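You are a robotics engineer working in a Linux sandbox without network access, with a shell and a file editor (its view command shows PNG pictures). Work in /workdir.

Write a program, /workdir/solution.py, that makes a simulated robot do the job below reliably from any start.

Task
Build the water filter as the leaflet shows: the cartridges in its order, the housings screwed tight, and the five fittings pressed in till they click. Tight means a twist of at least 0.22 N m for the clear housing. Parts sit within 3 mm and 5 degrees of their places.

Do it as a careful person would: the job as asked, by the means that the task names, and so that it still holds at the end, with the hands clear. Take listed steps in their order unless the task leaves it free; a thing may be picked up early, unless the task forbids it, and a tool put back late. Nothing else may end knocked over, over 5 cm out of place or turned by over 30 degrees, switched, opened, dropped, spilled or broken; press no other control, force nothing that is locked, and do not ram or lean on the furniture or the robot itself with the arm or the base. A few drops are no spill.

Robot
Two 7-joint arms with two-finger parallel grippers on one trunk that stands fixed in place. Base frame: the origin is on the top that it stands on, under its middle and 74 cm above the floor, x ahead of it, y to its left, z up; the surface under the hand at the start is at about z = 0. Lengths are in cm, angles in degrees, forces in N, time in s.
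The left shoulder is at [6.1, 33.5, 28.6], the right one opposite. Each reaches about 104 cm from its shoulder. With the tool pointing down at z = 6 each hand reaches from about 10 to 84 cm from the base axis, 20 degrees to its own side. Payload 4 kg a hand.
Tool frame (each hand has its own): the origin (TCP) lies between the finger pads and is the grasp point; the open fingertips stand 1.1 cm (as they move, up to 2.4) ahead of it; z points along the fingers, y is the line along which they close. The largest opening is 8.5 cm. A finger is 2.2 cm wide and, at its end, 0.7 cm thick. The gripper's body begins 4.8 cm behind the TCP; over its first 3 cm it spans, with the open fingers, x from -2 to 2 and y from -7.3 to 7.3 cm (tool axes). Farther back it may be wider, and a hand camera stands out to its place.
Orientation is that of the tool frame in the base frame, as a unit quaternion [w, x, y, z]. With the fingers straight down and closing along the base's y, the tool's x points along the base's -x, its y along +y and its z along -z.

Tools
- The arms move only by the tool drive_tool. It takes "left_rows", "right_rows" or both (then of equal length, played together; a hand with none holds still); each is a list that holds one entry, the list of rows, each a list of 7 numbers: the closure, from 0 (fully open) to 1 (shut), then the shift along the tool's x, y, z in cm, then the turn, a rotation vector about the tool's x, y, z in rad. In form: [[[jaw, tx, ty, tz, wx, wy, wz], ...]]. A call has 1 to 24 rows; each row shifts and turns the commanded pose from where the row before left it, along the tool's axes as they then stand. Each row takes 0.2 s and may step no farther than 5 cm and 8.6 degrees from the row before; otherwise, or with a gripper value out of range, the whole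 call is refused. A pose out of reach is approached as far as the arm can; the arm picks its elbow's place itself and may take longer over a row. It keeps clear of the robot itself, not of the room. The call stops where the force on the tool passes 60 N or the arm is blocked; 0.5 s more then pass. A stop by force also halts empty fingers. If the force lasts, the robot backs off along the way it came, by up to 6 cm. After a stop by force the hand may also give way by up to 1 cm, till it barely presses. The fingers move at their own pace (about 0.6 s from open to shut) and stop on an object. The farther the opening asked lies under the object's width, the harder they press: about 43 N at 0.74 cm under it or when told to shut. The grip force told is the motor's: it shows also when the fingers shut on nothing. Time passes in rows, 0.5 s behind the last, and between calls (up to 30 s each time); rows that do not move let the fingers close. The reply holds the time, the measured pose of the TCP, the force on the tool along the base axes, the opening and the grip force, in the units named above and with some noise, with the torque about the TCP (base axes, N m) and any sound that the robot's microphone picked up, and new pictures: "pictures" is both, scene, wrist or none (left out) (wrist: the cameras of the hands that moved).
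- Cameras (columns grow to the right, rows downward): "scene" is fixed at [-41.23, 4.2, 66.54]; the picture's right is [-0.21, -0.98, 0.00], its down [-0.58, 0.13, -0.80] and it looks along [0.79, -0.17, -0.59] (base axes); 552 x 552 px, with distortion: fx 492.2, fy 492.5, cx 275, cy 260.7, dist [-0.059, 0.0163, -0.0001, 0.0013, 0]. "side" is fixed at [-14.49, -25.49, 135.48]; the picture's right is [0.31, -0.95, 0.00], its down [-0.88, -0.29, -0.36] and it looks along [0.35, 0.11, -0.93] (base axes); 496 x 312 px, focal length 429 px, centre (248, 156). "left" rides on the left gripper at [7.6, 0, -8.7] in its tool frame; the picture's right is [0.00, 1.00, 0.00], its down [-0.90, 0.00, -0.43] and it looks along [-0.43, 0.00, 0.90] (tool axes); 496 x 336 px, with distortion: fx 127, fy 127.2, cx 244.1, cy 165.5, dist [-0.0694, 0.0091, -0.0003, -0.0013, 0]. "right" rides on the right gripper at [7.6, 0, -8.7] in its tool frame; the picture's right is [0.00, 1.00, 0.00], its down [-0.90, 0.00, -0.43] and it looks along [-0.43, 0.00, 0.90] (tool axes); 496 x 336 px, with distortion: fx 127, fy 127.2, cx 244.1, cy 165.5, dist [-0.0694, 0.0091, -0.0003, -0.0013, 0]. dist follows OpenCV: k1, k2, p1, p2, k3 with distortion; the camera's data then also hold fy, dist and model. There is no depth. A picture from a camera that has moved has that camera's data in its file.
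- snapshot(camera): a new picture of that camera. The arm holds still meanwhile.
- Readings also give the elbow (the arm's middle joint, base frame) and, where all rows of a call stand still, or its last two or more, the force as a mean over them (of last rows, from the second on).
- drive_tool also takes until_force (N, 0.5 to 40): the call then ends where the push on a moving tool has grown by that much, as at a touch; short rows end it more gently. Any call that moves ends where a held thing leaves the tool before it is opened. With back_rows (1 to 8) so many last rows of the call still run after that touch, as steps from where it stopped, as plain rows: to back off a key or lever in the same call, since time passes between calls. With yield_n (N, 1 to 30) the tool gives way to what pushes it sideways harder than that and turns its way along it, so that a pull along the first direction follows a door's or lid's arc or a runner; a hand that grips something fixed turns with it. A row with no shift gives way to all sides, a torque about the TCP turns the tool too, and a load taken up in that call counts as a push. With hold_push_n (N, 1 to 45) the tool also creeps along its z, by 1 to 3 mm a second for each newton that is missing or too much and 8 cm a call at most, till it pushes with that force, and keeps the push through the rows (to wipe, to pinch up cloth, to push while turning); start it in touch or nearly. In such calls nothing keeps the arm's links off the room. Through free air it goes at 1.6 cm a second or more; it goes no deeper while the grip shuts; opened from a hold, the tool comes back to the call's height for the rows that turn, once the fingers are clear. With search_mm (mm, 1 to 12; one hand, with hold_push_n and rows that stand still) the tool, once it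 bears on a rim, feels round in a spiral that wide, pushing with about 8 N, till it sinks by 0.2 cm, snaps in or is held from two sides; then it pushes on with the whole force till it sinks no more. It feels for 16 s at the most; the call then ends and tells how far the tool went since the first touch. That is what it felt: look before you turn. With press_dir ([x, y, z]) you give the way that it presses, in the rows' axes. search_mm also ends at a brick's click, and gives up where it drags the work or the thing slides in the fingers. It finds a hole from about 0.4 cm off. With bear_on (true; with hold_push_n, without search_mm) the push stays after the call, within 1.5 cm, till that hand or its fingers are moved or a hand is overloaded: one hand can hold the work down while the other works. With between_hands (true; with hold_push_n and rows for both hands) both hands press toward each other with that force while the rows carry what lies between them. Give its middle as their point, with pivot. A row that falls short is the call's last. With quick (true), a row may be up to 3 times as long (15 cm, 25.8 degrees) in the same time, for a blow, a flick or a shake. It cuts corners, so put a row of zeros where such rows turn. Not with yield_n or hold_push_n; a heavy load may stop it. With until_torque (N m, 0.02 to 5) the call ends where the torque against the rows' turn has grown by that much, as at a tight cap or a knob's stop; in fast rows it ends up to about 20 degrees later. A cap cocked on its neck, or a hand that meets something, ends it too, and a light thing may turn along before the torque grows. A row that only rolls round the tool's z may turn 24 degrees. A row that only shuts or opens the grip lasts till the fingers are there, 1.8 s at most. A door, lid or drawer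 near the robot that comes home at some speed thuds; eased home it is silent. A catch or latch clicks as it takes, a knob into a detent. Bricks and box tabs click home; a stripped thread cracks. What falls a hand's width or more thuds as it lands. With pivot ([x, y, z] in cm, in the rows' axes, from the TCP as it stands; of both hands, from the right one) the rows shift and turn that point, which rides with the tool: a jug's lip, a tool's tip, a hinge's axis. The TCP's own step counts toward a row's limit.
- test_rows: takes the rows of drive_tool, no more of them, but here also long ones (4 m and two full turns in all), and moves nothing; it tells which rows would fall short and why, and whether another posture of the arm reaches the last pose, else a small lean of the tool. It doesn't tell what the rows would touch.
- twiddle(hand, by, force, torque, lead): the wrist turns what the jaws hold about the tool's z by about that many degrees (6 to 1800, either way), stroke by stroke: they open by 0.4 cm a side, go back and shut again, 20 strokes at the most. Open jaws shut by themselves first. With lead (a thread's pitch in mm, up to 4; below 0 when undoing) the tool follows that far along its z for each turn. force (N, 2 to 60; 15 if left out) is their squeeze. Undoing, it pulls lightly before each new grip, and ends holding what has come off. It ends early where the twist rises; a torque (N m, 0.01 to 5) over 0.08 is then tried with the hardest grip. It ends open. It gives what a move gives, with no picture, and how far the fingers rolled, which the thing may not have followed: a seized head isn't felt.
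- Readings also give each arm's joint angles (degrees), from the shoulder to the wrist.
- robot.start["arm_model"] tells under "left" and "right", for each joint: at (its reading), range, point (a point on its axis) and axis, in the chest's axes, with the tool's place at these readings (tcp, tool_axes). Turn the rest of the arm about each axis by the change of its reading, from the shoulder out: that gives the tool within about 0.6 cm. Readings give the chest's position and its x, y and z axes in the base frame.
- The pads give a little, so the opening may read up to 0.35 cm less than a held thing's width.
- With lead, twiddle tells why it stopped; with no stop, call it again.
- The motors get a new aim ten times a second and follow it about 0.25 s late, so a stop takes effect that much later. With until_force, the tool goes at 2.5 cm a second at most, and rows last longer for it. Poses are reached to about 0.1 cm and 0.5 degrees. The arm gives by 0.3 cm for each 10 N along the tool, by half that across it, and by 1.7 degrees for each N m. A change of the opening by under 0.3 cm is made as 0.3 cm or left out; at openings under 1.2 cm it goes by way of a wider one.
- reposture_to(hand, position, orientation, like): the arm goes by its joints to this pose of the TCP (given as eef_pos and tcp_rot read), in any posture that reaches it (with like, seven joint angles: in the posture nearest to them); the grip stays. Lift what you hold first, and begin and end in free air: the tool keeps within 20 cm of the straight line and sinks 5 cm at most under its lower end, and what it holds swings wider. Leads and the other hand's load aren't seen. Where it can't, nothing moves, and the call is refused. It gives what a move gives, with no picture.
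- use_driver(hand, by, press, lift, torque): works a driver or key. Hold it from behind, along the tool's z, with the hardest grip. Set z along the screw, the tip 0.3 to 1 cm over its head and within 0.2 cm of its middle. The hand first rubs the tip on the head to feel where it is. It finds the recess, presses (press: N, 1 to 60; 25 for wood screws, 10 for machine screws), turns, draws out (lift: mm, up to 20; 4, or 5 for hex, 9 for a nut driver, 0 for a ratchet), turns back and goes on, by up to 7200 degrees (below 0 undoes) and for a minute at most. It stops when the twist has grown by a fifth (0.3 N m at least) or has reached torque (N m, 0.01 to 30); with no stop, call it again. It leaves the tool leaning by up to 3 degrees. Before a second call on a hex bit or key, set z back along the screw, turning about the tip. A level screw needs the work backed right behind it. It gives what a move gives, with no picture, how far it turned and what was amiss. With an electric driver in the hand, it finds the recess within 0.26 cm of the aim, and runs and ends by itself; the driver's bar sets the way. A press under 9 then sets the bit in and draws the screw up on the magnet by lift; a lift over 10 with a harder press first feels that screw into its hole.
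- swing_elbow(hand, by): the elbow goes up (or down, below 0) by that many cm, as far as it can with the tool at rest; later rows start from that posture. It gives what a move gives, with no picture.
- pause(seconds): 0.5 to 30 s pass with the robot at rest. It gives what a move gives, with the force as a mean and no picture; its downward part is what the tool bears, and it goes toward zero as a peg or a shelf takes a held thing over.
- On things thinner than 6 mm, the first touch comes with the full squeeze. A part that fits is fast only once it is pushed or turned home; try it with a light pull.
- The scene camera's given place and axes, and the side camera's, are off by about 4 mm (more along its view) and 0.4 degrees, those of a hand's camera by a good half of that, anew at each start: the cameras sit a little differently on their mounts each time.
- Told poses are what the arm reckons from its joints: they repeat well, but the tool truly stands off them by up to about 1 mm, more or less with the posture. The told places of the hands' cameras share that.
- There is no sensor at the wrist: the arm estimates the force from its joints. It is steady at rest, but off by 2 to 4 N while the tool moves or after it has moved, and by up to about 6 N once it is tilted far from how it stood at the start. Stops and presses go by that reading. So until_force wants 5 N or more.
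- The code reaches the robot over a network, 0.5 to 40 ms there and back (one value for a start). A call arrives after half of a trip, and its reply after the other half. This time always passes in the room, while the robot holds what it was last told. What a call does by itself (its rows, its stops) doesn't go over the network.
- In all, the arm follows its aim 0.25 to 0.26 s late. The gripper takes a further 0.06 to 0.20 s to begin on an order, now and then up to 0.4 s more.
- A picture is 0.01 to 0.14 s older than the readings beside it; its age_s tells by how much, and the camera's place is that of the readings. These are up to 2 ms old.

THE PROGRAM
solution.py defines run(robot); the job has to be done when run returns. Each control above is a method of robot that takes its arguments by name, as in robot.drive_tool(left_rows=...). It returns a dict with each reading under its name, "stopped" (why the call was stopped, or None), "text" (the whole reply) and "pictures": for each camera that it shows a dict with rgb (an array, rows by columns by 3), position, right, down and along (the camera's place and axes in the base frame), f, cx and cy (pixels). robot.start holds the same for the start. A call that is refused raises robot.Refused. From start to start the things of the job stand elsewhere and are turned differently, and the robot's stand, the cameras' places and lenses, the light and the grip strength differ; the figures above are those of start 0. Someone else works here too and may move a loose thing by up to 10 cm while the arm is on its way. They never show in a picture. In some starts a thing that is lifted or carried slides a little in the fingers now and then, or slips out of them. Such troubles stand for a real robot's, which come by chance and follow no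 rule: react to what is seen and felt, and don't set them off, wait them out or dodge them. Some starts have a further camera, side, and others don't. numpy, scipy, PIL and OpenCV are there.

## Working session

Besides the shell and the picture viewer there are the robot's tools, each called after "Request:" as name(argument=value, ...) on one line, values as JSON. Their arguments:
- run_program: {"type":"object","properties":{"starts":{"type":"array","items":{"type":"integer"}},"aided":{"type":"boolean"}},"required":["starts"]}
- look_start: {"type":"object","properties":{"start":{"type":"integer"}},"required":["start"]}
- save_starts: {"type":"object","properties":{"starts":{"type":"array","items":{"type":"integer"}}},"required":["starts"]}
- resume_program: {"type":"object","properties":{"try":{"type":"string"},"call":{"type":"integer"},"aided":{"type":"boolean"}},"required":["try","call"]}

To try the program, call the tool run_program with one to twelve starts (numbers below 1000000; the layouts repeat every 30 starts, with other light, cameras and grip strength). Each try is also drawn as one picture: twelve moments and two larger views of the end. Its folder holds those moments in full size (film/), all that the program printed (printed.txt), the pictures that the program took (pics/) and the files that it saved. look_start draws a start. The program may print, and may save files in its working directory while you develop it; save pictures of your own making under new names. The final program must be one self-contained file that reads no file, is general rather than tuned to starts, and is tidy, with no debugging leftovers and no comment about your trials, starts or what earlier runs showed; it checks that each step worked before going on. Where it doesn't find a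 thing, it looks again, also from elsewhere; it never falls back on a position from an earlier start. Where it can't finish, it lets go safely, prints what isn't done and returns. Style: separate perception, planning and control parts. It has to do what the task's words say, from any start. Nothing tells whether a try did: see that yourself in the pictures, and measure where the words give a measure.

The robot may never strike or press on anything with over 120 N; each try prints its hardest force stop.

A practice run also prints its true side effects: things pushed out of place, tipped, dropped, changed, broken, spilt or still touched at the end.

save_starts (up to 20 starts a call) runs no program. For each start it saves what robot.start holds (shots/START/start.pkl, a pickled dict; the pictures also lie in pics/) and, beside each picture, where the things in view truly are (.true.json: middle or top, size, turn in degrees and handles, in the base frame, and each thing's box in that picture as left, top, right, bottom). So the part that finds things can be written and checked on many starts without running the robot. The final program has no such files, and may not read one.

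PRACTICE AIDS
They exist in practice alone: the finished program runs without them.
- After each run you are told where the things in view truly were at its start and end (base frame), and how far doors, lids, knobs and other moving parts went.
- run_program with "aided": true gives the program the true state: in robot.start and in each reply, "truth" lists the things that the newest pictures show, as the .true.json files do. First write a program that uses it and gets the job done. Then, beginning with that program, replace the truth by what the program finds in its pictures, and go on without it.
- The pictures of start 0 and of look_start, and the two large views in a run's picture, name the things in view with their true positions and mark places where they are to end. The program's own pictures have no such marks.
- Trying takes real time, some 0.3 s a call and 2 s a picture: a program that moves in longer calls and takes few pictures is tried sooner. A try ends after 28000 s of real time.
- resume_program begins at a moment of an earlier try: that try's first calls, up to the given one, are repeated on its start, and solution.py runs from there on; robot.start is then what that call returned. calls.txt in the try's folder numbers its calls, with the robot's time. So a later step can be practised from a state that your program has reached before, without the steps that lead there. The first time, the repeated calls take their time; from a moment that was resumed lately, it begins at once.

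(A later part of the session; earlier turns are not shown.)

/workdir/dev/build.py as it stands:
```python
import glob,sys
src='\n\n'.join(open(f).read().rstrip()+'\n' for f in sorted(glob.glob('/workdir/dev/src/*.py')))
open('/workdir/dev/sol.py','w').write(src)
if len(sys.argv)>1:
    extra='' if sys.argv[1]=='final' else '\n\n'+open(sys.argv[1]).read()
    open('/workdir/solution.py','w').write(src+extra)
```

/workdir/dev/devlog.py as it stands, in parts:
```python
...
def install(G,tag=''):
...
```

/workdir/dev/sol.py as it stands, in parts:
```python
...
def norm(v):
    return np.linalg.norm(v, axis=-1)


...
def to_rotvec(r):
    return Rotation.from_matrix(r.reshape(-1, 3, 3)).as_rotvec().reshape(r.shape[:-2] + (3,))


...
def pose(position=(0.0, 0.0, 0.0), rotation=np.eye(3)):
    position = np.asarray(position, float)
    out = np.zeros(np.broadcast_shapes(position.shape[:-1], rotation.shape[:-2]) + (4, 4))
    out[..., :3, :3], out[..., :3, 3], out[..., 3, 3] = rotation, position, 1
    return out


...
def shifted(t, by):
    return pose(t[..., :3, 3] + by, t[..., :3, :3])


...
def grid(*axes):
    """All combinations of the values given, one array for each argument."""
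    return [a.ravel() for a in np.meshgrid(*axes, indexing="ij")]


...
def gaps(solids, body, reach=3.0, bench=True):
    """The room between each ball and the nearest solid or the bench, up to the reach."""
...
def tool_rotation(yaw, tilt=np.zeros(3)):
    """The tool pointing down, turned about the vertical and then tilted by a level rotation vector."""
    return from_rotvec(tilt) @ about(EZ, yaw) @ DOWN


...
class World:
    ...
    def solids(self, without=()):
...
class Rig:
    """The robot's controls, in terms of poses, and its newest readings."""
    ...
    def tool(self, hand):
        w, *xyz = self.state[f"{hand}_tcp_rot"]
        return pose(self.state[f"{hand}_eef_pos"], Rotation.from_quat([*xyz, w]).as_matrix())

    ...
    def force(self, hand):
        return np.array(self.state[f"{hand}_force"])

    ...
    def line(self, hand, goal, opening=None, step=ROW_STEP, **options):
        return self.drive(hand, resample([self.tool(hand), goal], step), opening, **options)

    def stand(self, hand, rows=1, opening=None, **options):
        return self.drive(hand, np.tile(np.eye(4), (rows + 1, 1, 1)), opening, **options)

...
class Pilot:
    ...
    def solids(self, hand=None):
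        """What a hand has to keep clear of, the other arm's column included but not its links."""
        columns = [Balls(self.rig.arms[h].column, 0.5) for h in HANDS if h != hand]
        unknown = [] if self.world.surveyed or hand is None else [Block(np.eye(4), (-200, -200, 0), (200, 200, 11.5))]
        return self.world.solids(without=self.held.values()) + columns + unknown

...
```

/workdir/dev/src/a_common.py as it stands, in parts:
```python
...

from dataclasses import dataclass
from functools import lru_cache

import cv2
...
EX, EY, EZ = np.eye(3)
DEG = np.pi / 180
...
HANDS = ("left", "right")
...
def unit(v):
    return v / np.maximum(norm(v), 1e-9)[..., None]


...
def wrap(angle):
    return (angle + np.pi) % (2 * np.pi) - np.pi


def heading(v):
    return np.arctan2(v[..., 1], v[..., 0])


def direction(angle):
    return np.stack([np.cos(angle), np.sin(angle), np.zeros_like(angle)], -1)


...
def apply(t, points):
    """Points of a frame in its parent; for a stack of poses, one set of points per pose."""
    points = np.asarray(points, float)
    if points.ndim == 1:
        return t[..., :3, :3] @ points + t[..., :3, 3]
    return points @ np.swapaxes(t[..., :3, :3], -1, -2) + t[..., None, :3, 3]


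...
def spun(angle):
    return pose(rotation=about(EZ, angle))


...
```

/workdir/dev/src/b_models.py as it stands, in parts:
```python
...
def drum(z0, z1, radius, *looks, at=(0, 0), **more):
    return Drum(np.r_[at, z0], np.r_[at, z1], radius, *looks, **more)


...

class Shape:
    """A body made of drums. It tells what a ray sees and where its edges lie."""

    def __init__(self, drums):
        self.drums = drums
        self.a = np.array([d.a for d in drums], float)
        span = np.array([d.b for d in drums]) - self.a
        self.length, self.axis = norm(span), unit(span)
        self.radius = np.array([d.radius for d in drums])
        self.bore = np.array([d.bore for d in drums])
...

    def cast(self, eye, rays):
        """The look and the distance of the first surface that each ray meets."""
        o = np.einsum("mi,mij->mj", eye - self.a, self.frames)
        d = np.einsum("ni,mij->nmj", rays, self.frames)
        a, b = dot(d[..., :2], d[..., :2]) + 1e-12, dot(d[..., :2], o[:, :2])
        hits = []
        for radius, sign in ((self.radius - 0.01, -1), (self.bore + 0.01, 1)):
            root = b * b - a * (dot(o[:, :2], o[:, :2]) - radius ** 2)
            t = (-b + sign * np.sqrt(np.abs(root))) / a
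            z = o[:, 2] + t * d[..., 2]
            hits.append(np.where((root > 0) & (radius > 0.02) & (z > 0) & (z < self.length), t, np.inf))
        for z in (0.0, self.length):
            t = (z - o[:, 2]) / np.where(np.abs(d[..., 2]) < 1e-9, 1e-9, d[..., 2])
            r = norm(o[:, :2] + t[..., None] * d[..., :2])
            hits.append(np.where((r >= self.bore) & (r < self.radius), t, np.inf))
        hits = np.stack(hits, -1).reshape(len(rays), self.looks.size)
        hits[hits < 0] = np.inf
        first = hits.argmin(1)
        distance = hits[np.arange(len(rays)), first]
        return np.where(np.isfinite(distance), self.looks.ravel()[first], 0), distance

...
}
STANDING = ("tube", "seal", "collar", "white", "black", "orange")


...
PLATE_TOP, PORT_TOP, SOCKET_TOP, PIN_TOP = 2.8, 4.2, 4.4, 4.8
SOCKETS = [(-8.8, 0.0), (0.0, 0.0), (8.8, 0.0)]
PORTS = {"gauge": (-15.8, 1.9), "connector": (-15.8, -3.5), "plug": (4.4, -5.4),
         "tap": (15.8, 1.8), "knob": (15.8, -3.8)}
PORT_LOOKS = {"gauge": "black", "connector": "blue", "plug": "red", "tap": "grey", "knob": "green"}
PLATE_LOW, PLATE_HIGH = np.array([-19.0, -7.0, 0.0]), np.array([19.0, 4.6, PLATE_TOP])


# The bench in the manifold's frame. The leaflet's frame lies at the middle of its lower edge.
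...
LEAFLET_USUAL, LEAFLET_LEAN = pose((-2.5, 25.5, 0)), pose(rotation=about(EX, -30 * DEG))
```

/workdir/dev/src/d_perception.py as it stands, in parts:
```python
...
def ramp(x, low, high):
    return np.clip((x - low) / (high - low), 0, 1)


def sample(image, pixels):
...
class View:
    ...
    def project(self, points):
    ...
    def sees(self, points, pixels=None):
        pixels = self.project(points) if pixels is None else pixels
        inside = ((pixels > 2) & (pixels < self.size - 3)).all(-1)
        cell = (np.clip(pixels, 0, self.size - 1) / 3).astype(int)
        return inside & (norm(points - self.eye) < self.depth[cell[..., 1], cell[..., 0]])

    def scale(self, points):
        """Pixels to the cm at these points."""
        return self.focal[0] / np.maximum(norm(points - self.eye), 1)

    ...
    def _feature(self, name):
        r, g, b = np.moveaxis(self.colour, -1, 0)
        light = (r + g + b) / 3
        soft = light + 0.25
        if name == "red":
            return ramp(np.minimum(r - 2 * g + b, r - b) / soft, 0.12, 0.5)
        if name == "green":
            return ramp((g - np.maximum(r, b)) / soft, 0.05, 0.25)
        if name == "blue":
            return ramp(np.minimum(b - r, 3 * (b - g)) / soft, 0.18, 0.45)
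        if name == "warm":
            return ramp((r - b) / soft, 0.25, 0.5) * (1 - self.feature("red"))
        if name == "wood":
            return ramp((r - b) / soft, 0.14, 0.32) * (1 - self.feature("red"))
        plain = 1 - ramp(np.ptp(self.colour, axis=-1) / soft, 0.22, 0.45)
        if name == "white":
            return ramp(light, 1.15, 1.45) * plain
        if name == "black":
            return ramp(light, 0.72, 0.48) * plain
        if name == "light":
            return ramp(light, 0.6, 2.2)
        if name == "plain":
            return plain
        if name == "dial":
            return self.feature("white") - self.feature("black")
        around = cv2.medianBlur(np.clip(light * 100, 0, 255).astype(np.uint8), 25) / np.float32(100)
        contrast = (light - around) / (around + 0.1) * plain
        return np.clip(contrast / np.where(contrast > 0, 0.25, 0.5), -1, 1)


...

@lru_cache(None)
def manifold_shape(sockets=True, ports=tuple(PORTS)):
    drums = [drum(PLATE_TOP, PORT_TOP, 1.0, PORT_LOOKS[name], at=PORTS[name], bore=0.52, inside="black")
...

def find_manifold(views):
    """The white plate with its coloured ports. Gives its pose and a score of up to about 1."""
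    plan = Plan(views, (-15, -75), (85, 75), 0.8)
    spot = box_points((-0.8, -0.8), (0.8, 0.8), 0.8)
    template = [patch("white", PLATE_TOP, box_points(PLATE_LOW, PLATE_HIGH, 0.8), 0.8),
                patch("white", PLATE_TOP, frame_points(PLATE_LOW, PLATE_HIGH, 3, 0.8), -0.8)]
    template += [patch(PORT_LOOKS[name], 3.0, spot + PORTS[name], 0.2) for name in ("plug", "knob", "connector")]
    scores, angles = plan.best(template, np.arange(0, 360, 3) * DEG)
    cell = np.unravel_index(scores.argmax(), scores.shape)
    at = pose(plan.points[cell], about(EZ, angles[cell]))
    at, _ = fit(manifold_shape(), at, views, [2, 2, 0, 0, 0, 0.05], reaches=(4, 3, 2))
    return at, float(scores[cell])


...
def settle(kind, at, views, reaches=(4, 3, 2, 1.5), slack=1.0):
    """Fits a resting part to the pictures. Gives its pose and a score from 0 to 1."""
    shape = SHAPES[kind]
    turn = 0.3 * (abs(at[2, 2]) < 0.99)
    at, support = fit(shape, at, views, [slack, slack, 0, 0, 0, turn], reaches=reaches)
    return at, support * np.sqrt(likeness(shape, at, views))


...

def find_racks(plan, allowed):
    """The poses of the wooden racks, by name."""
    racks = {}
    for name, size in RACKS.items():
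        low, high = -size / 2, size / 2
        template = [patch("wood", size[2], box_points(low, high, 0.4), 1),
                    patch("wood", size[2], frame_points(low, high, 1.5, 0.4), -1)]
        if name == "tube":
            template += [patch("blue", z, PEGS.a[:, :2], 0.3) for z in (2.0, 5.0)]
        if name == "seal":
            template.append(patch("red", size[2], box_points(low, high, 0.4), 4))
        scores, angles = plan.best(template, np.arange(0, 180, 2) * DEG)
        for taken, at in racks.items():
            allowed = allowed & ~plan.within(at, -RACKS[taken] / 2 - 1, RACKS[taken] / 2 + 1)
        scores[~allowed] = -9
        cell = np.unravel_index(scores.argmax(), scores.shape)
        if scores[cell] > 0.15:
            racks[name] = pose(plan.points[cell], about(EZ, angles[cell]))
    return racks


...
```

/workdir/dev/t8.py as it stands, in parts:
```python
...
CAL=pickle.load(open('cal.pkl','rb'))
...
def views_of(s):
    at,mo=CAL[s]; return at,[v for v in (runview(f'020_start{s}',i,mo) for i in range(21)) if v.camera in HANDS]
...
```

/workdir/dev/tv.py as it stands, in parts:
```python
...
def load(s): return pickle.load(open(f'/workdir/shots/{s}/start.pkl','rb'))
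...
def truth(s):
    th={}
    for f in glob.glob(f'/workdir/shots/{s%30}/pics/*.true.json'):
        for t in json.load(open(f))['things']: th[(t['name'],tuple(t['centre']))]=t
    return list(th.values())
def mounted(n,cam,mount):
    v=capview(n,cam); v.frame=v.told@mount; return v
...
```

View /workdir/v/leaf.png

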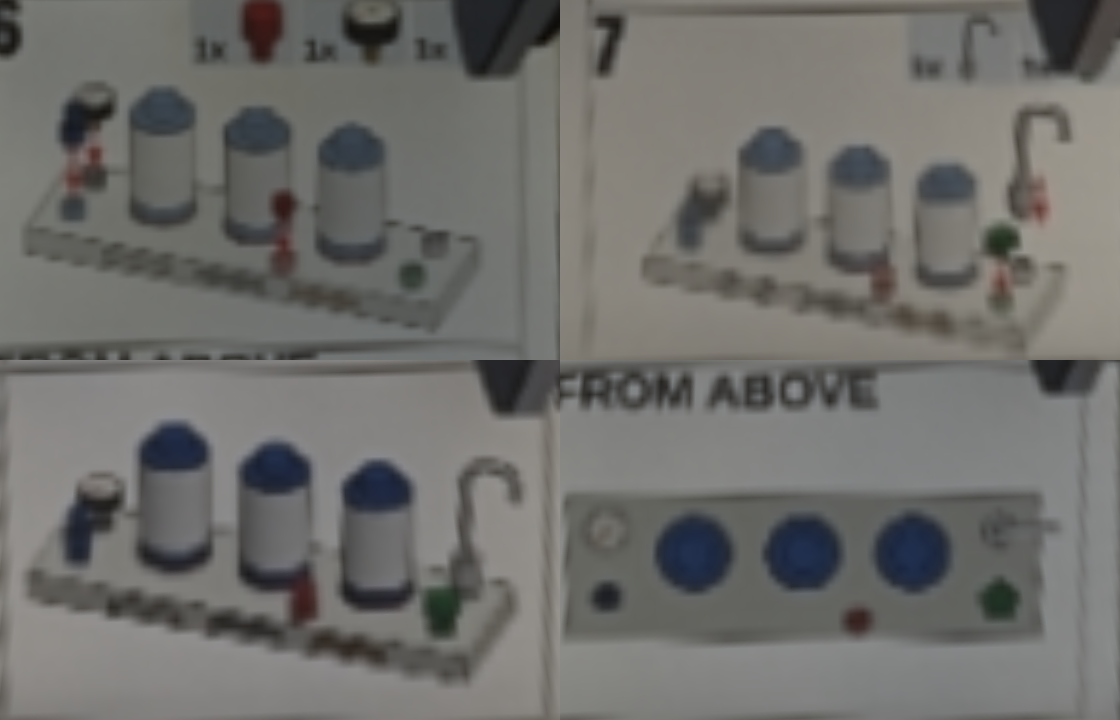

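View /workdir/v/parts.png

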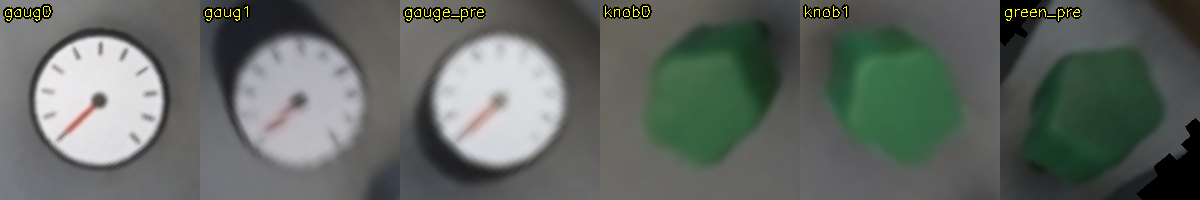

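```bash
cd /workdir/dev; cat > x_small.py <<'E'
import sys; sys.path.insert(0,'/workdir/dev')
import devlog
def run(robot):
    devlog.install(globals())
    rig=Rig(robot); h='right'
    def err(goal):
        T=rig.tool(h); return np.r_[(T-goal)[:3,3],np.degrees(to_rotvec(T[:3,:3]@goal[:3,:3].T))].round(3)
    for goal in (pose((45,-30,18),tool_rotation(0.6)),pose((30,-10,18),tool_rotation(-0.4,np.array([0,.7,0]))),pose((62,-20,16),tool_rotation(0.2))):
        rig.line(h,goal); print('big',err(goal))
        for k in range(2): rig.stand(h); print(' stand',err(goal))
        for k in range(2): rig.line(h,goal); print(' corr',err(goal))
        g=shifted(goal,[.1,.05,0]); rig.line(h,g); print(' small',err(g)); rig.line(h,g); print(' corr',err(g))
        rig.line(h,shifted(g,[0,0,-2]),step=.15,until_force=7); print(' down',err(shifted(g,[0,0,-2])),rig.state['t'])
    g=pose((38,-8,5),tool_rotation(0.2)); rig.line(h,shifted(g,[0,0,11]),0); rig.line(h,g,until_force=7)
    r=rig.line(h,shifted(g,[0,0,-3.5]),step=.15,until_force=7); print('touch',rig.tool(h)[2,3],rig.force(h),r['stopped'])
    for k in range(4):
        rig.line(h,shifted(rig.tool(h),[0,0,-.3])); print(' push',rig.tool(h)[:3,3],rig.force(h))
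    rig.stand(h); print(' stand',rig.tool(h)[:3,3],rig.force(h))
    rig.line(h,shifted(rig.tool(h),[0,0,5])); print(' up',rig.tool(h)[:3,3],rig.force(h))
E
python3 build.py x_small.py; python3 -c "
from tv import *
print(min(norm(np.array(t['centre'][:2])-[38,-8]) for t in truth(0)))
w=pickle.load(open('worlds/0.pkl','rb')); print(gaps(w.solids(),np.array([[38,-8,1,0.]]),20,False))"
```

```text
11.801694793545543
[3.29]
```

```bash
cd /workdir/dev; python3 -c "
from tv import *
w=pickle.load(open('worlds/0.pkl','rb')); x,y=grid(np.arange(28,50,2.),np.arange(-40,0,2.)); g=gaps(w.solids(),np.c_[x,y,x*0+2,x*0],20,False); i=g.argmax(); print(x[i],y[i],g[i])
s=open('x_small.py').read().replace('(38,-8,5)',f'({x[i]},{y[i]},5)'); open('x_small.py','w').write(s)
for p in ((45,-30,18),(30,-10,18),(62,-20,16)): print(gaps(w.solids(),np.array([[*p,0.]]),20,False))
"; python3 build.py x_small.py
```

```text
42.0 -40.0 4.9896089063476525
[14.21]
[13.72]
[13.8]
```

Request:
run_program(starts=[0])

```text
start 0: the program ran to its end; ended at 46 s after 33 calls; force stops 0; side effects: none; picture: runs/021_start0/film.png
truly, at the start (base frame, cm): red seal middle [23.8, 14.5, 1.9], turned -37.0 degrees; core tube middle [10.1, 3.0, 5.6], turned -28.0 degrees; white cartridge middle [14.6, 24.6, 3.6], turned 178.0 degrees; grey collar middle [26.6, -25.9, 0.6], turned -165.0 degrees; red seal middle [31.0, 9.1, 1.9], turned -37.0 degrees; core tube middle [12.5, 7.6, 5.6], turned -28.0 degrees; black cartridge middle [3.8, -12.0, 3.6], turned -74.0 degrees; grey collar middle [36.0, -50.5, 0.6], turned 177.0 degrees; red seal middle [38.2, 3.8, 1.9], turned -37.0 degrees; core tube middle [15.0, 12.2, 5.6], turned -28.0 degrees; orange cartridge middle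 [24.1, 26.3, 3.6], turned 155.0 degrees; grey collar middle [41.9, -46.9, 0.6], turned 145.0 degrees; clear housing middle [55.1, -37.0, 2.9], turned -141.0 degrees; clear housing middle [30.1, -37.5, 2.9], turned -3.0 degrees; clear housing middle [65.2, -41.7, 2.9], turned -169.0 degrees; pressure gauge middle [21.1, -19.4, 1.8], turned -1.0 degrees
truly, at the end (base frame, cm): red seal middle [23.8, 14.5, 1.9], turned -37.0 degrees; core tube middle [10.1, 3.0, 5.6], turned -28.0 degrees; white cartridge middle [14.6, 24.6, 3.6], turned 178.0 degrees; grey collar middle [26.6, -25.9, 0.6], turned -165.0 degrees; red seal middle [31.0, 9.1, 1.9], turned -37.0 degrees; core tube middle [12.5, 7.6, 5.6], turned -28.0 degrees; black cartridge middle [3.8, -12.0, 3.6], turned -74.0 degrees; grey collar middle [36.0, -50.5, 0.6], turned 177.0 degrees; red seal middle [38.2, 3.8, 1.9], turned -37.0 degrees; core tube middle [15.0, 12.2, 5.6], turned -28.0 degrees; orange cartridge middle [24.1, 26.3, 3.6], turned 155.0 degrees; grey collar middle [41.9, -46.9, 0.6], turned 145.0 degrees; clear housing middle [55.1, -37.0, 2.9], turned -141.0 degrees; clear housing middle [30.1, -37.5, 2.9], turned -3.0 degrees; clear housing middle [65.2, -41.7, 2.9], turned -169.0 degrees; pressure gauge middle [21.1, -19.4, 1.8], turned -1.0 degrees
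big [-0.01  0.01 -0.04 -0.21  0.29  0.17]
 stand [ 0.   -0.01  0.   -0.29  0.15  0.17]
 stand [ 0.   -0.01  0.   -0.29  0.15  0.17]
 corr [-0.01 -0.02  0.    0.14 -0.44  0.06]
 corr [-0.01 -0.02  0.    0.29  0.21 -0.41]
 small [ 0.05  0.03  0.   -0.29  0.15  0.17]
 corr [0.02 0.02 0.   0.29 0.21 0.06]
 down [ 0.03 -0.04  0.   -0.29 -0.21  0.17] 9.3
big [-0.03  0.12  0.01  0.13 -0.29 -0.2 ]
 stand [-0.05 -0.02  0.    0.13 -0.29 -0.2 ]
 stand [-0.05 -0.02  0.    0.13 -0.29 -0.2 ]
 corr [ 0.08  0.05  0.02  0.15  0.35 -0.14]
 corr [-0.06  0.03  0.   -0.39 -0.14  0.34]
 small [-0.02 -0.02  0.    0.13 -0.29 -0.2 ]
 corr [-0.01 -0.03 -0.02  0.21  0.17 -0.26]
 down [ 0.01  0.03 -0.03 -0.29  0.43  0.28] 19.2
big [ 0.01  0.03  0.16  0.02 -0.23 -0.1 ]
 stand [-0.02  0.04  0.18 -0.08 -0.35 -0.1 ]
 stand [-0.02  0.04  0.18  0.03 -0.34 -0.1 ]
 corr [ 0.04 -0.03 -0.01  0.22  0.14 -0.1 ]
 corr [-0.06  0.07 -0.01 -0.46 -0.05  0.36]
 small [ 0.03 -0.04 -0.01  0.25 -0.2  -0.21]
 corr [ 0.02 -0.03 -0.02  0.25 -0.2  -0.21]
 down [ 0.02 -0.07  0.03 -0.15  0.33 -0.21] 29.2
touch 2.41 [ 1.7 -1.7  1.2] stopped in row 22 (right hand): the force on the tool changed by as much as was asked; the commanded pose now lies on the row's line, as far along as the tool got
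 push [ 41.98 -40.03   2.4 ] [ 0.2 -1.8  8.5]
 push [ 41.98 -40.03   2.4 ] [-1.6 -1.8 16. ]
 push [ 41.98 -40.03   2.4 ] [-3.2 -1.8 23.6]
 push [ 41.98 -40.02   2.4 ] [-4.8 -1.9 31.3]
 stand [ 41.98 -40.03   2.4 ] [-4.8 -1.9 31.2]
 up [ 42.03 -40.05   6.14] [ 1.1 -0.9 -0.2]
```

```bash
cd /workdir/dev
python3 - <<'E'
p='src/b_models.py'; s=open(p).read()
s=s.replace('''PORT_LOOKS = {"gauge": "black", "connector": "blue", "plug": "red", "tap": "grey", "knob": "green"}
PLATE_LOW, PLATE_HIGH = np.array([-19.0, -7.0, 0.0]), np.array([19.0, 4.6, PLATE_TOP])

''','''PORT_LOOKS = {"gauge": "black", "connector": "blue", "plug": "red", "tap": "none", "knob": "green"}
PLATE_LOW, PLATE_HIGH = np.array([-19.0, -7.0, 0.0]), np.array([19.0, 4.6, PLATE_TOP])
CARTRIDGE_TOP, TUBE_TOP = 10.0, 11.6


def port_drums(name, at=(0, 0)):
    return [drum(PLATE_TOP, PORT_TOP, 1.0, PORT_LOOKS[name], at=at, bore=0.52, inside="black")]


def socket_drums(at=(0, 0)):
    return [drum(PLATE_TOP, SOCKET_TOP, 2.4, "none", at=at, bore=2.11, inside="soot"),
            drum(PLATE_TOP, PLATE_TOP + 0.01, 2.11, "soot", at=at),
            drum(PLATE_TOP, PIN_TOP, 0.36, "soot", "white", at=at)]


MANIFOLD = Shape(sum([port_drums(*port) for port in PORTS.items()] + [socket_drums(at) for at in SOCKETS], []))
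SOCKET = Shape(socket_drums())
TUBE_END = Shape([drum(CARTRIDGE_TOP, TUBE_TOP, 0.68, "sky", bore=0.42, inside="black")])


@dataclass
class Fitting:
    """How a part goes in: what it has to meet, and the heights of its foot and of the fingertips."""
    mouth: Shape
    entry: float
    release: float
    home: float
    fingers: float


FITS = {
    "seal": Fitting(SOCKET, PIN_TOP, SOCKET_TOP + 0.05, PLATE_TOP, SOCKET_TOP),
    "tube": Fitting(SOCKET, PIN_TOP, PLATE_TOP, PLATE_TOP, PIN_TOP),
    "collar": Fitting(TUBE_END, TUBE_TOP, CARTRIDGE_TOP, CARTRIDGE_TOP, CARTRIDGE_TOP + 0.15),
    "housing": Fitting(None, TUBE_TOP, 4.1, 3.3, 12.9),
    **{name: Fitting(TUBE_END, TUBE_TOP, PLATE_TOP, PLATE_TOP, PIN_TOP + 0.5) for name in CARTRIDGES},
    **{name: Fitting(Shape(port_drums(name)), PORT_TOP, 3.55, 3.0, PORT_TOP + 0.1) for name in PORTS},
}

# Parts that aren't round: how many equal ways they have to face, and the mark that shows how they do
# (its feature, its height, the radii between which it lies and its direction on the part).
FACES = {"gauge": 1, "knob": 5, "tap": 1}
FACE_MARKS = {"gauge": ("needle", 3.6, (0.45, 1.15), -135 * DEG), "knob": ("green", 2.5, (1.25, 1.8), 90 * DEG)}
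''')
s=s.replace('''STANDING = ("tube", "seal", "collar", "white", "black", "orange")
''','''CARTRIDGES = ("white", "black", "orange")
STANDING = ("tube", "seal", "collar", *CARTRIDGES)
''')
s=s.replace('''class Shape:
    """A body made of drums.''','''def placed(drums, at):
    return [replace(d, a=apply(at, d.a), b=apply(at, d.b)) for d in drums]


class Shape:
    """A body made of drums.''')
s=s.replace('''    def cast(self, eye, rays):''','''    def girth(self, z):
        """The radius round the shape's own z axis at these heights."""
        central = (norm(self.a[:, :2]) < 0.01) & (self.axis[:, 2] > 0.99)
        along = z[..., None] - self.a[:, 2]
        return (self.radius * (central & (along > 0) & (along < self.length))).max(-1)

    def cast(self, eye, rays):''')
open(p,'w').write(s)

p='src/a_common.py'; s=open(p).read()
s=s.replace("from dataclasses import dataclass\nfrom functools import lru_cache\n","from dataclasses import dataclass, replace\nfrom functools import lru_cache\nfrom itertools import permutations\n")
open(p,'w').write(s)

p='src/d_perception.py'; s=open(p).read()
a=s.index('@lru_cache(None)\ndef manifold_shape'); b=s.index('def find_manifold')
s=s[:a]+s[b:]
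s=s.replace('manifold_shape()','MANIFOLD')
s=s.replace('''        if name == "green":
            return ramp((g''','''        if name == "needle":
            return ramp((r - (g + b) / 2) / soft, -0.1, 0.5)
        if name == "green":
            return ramp((g''')
s=s.replace('''def find_racks(''','''def facing(kind, at, views):
    """The part's pose, turned about its axis to where the pictures show its mark."""
    if kind not in FACE_MARKS:
        return at
    feature, z, radii, mark = FACE_MARKS[kind]
    angles = np.arange(120) * 3 * DEG
    points = apply(at, (np.linspace(*radii, 6)[:, None, None] * direction(angles) + z * EZ).reshape(-1, 3))
    wave = 0j
    for view in views:
        ring = sample(view.feature(feature), view.project(points)).reshape(6, -1).mean(0)
        ring = np.maximum(ring - np.percentile(ring, 85), 0) if FACES[kind] == 1 else ring
        frontal = max(unit(view.eye - points[0]) @ at[:3, 2], 0) ** 8
        wave += frontal * view.sees(points).all() * view.scale(points[0]) * (ring @ np.exp(1j * FACES[kind] * angles))
    return at @ spun(wrap(np.angle(wave) - FACES[kind] * mark) / FACES[kind]) if wave else at


def find_racks(''')
s+='''

INKS = {"white": (0.8, 0.78, 0.72), "black": (0.3, 0.3, 0.3), "orange": (0.7, 0.5, 0.33)}
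CARTRIDGE_DRAWINGS = np.array([[11.2, 0, 24.6], [13.4, 0, 24.2], [15.6, 0, 23.8]])


def read_cartridges(view, leaflet):
    """The cartridges in the leaflet's third step from left to right, and how clearly that order beats the next."""
    def colours(points):
        points = apply(leaflet @ LEAFLET_LEAN, points.reshape(-1, 3)).reshape(points.shape)
        return sample(view.colour, view.project(points)), view.sees(points)

    def box(xs, zs):
        return np.stack(grid(xs, [0.0], zs), -1)

    paper, seen = colours(CARTRIDGE_DRAWINGS[1] + box(np.linspace(-5, 5, 21), np.linspace(-3, 1.5, 10)))
    shifts = box(np.linspace(-0.9, 0.9, 13), np.linspace(-0.7, 0.7, 9))
    inks, clear = colours(shifts[:, None, None] + CARTRIDGE_DRAWINGS[:, None] + box((-0.25, 0, 0.25), (-0.4, 0, 0.4)))
    if not clear[len(shifts) // 2].all():
        return None, 0.0
    inks = inks.mean(2) / np.percentile(paper[seen], 70, axis=0)
    misfit = {order: norm(inks - [INKS[name] for name in order]).sum(1).min() for order in permutations(CARTRIDGES)}
    best, second = sorted(misfit, key=misfit.get)[:2]
    return best, float(1 - misfit[best] / misfit[second])
'''
open(p,'w').write(s)
p='src/f_world.py'; s=open(p).read()
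s=s.replace('manifold_shape()','MANIFOLD')
open(p,'w').write(s)
E
python3 build.py; cat > t15.py <<'E'
from t8 import *
for s in range(12):
    at,vs=views_of(s); w=pickle.load(open(f'worlds/{s}.pkl','rb'))
    print(s,read_cartridges(vs[-1],w.leaflet))
w=pickle.load(open('worlds/0.pkl','rb')); mo=CAL[0][1]
def cv(n):
    d=pickle.load(open(f'/workdir/cap/{n}.pkl','rb')); cam=min(HANDS,key=lambda h:norm(np.array(d[h+'_eef_pos'])-d['position'])); return mounted(n,cam,mo[cam])
for k,ns in (('gauge',('gaug0','gaug1','gaug2','gauge_pre','gauge_v0','gauge_v1')),('knob',('knob0','knob1','knob2','green_pre','green_v0','green_v1'))):
    t=[t for t in w.things if t.kind==k][0]
    for n in ns:
        v=cv(n); a,sc=settle(k,t.at,[v]); print(n,(a-t.at)[:2,3],round(sc,2),'tilt %.0f'%np.degrees(np.arccos(unit(v.eye-t.centre)[2])),'d %.0f'%norm(v.eye-t.centre),'yaw %.1f'%np.degrees(heading(facing(k,a,[v])[:3,0])))
E
python3 t15.py
```

```text
0 (('white', 'black', 'orange'), 0.6412089850146201)
1 (('white', 'black', 'orange'), 0.44476691669739987)
2 (None, 0.0)
3 (('white', 'black', 'orange'), 0.38494508887719925)
4 (('white', 'black', 'orange'), 0.6085371332716687)
5 (('white', 'black', 'orange'), 0.41925051325481866)
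6 (('white', 'black', 'orange'), 0.4416094127136929)
7 (('white', 'black', 'orange'), 0.4781782681614529)
8 (('white', 'black', 'orange'), 0.5115119896843121)
9 (('white', 'black', 'orange'), 0.5720671857711511)
10 (('white', 'black', 'orange'), 0.38676865584074005)
11 (('white', 'black', 'orange'), 0.4458566335763827)
gaug0 [-0.03 -0.01] 0.83 tilt 12 d 11 yaw -0.8
gaug1 [-0.03  0.01] 0.61 tilt 40 d 15 yaw 1.6
gaug2 [-0.    0.02] 0.62 tilt 40 d 15 yaw 0.7
gauge_pre [-0.02  0.  ] 0.61 tilt 25 d 17 yaw -0.5
gauge_v0 [-0.03 -0.06] 0.55 tilt 46 d 46 yaw -3.6
gauge_v1 [-0.04 -0.08] 0.58 tilt 45 d 46 yaw -0.5
knob0 [ 0.06 -0.05] 0.34 tilt 39 d 15 yaw -25.7
knob1 [ 0.02 -0.03] 0.5 tilt 36 d 15 yaw -29.2
knob2 [ 0.09 -0.11] 0.42 tilt 38 d 15 yaw -28.8
green_pre [ 0.06 -0.07] 0.16 tilt 38 d 12 yaw -22.6
green_v0 [0. 0.] 0.0 tilt 50 d 49 yaw 0.0
green_v1 [0. 0.] 0.0 tilt 49 d 48 yaw 0.0
```

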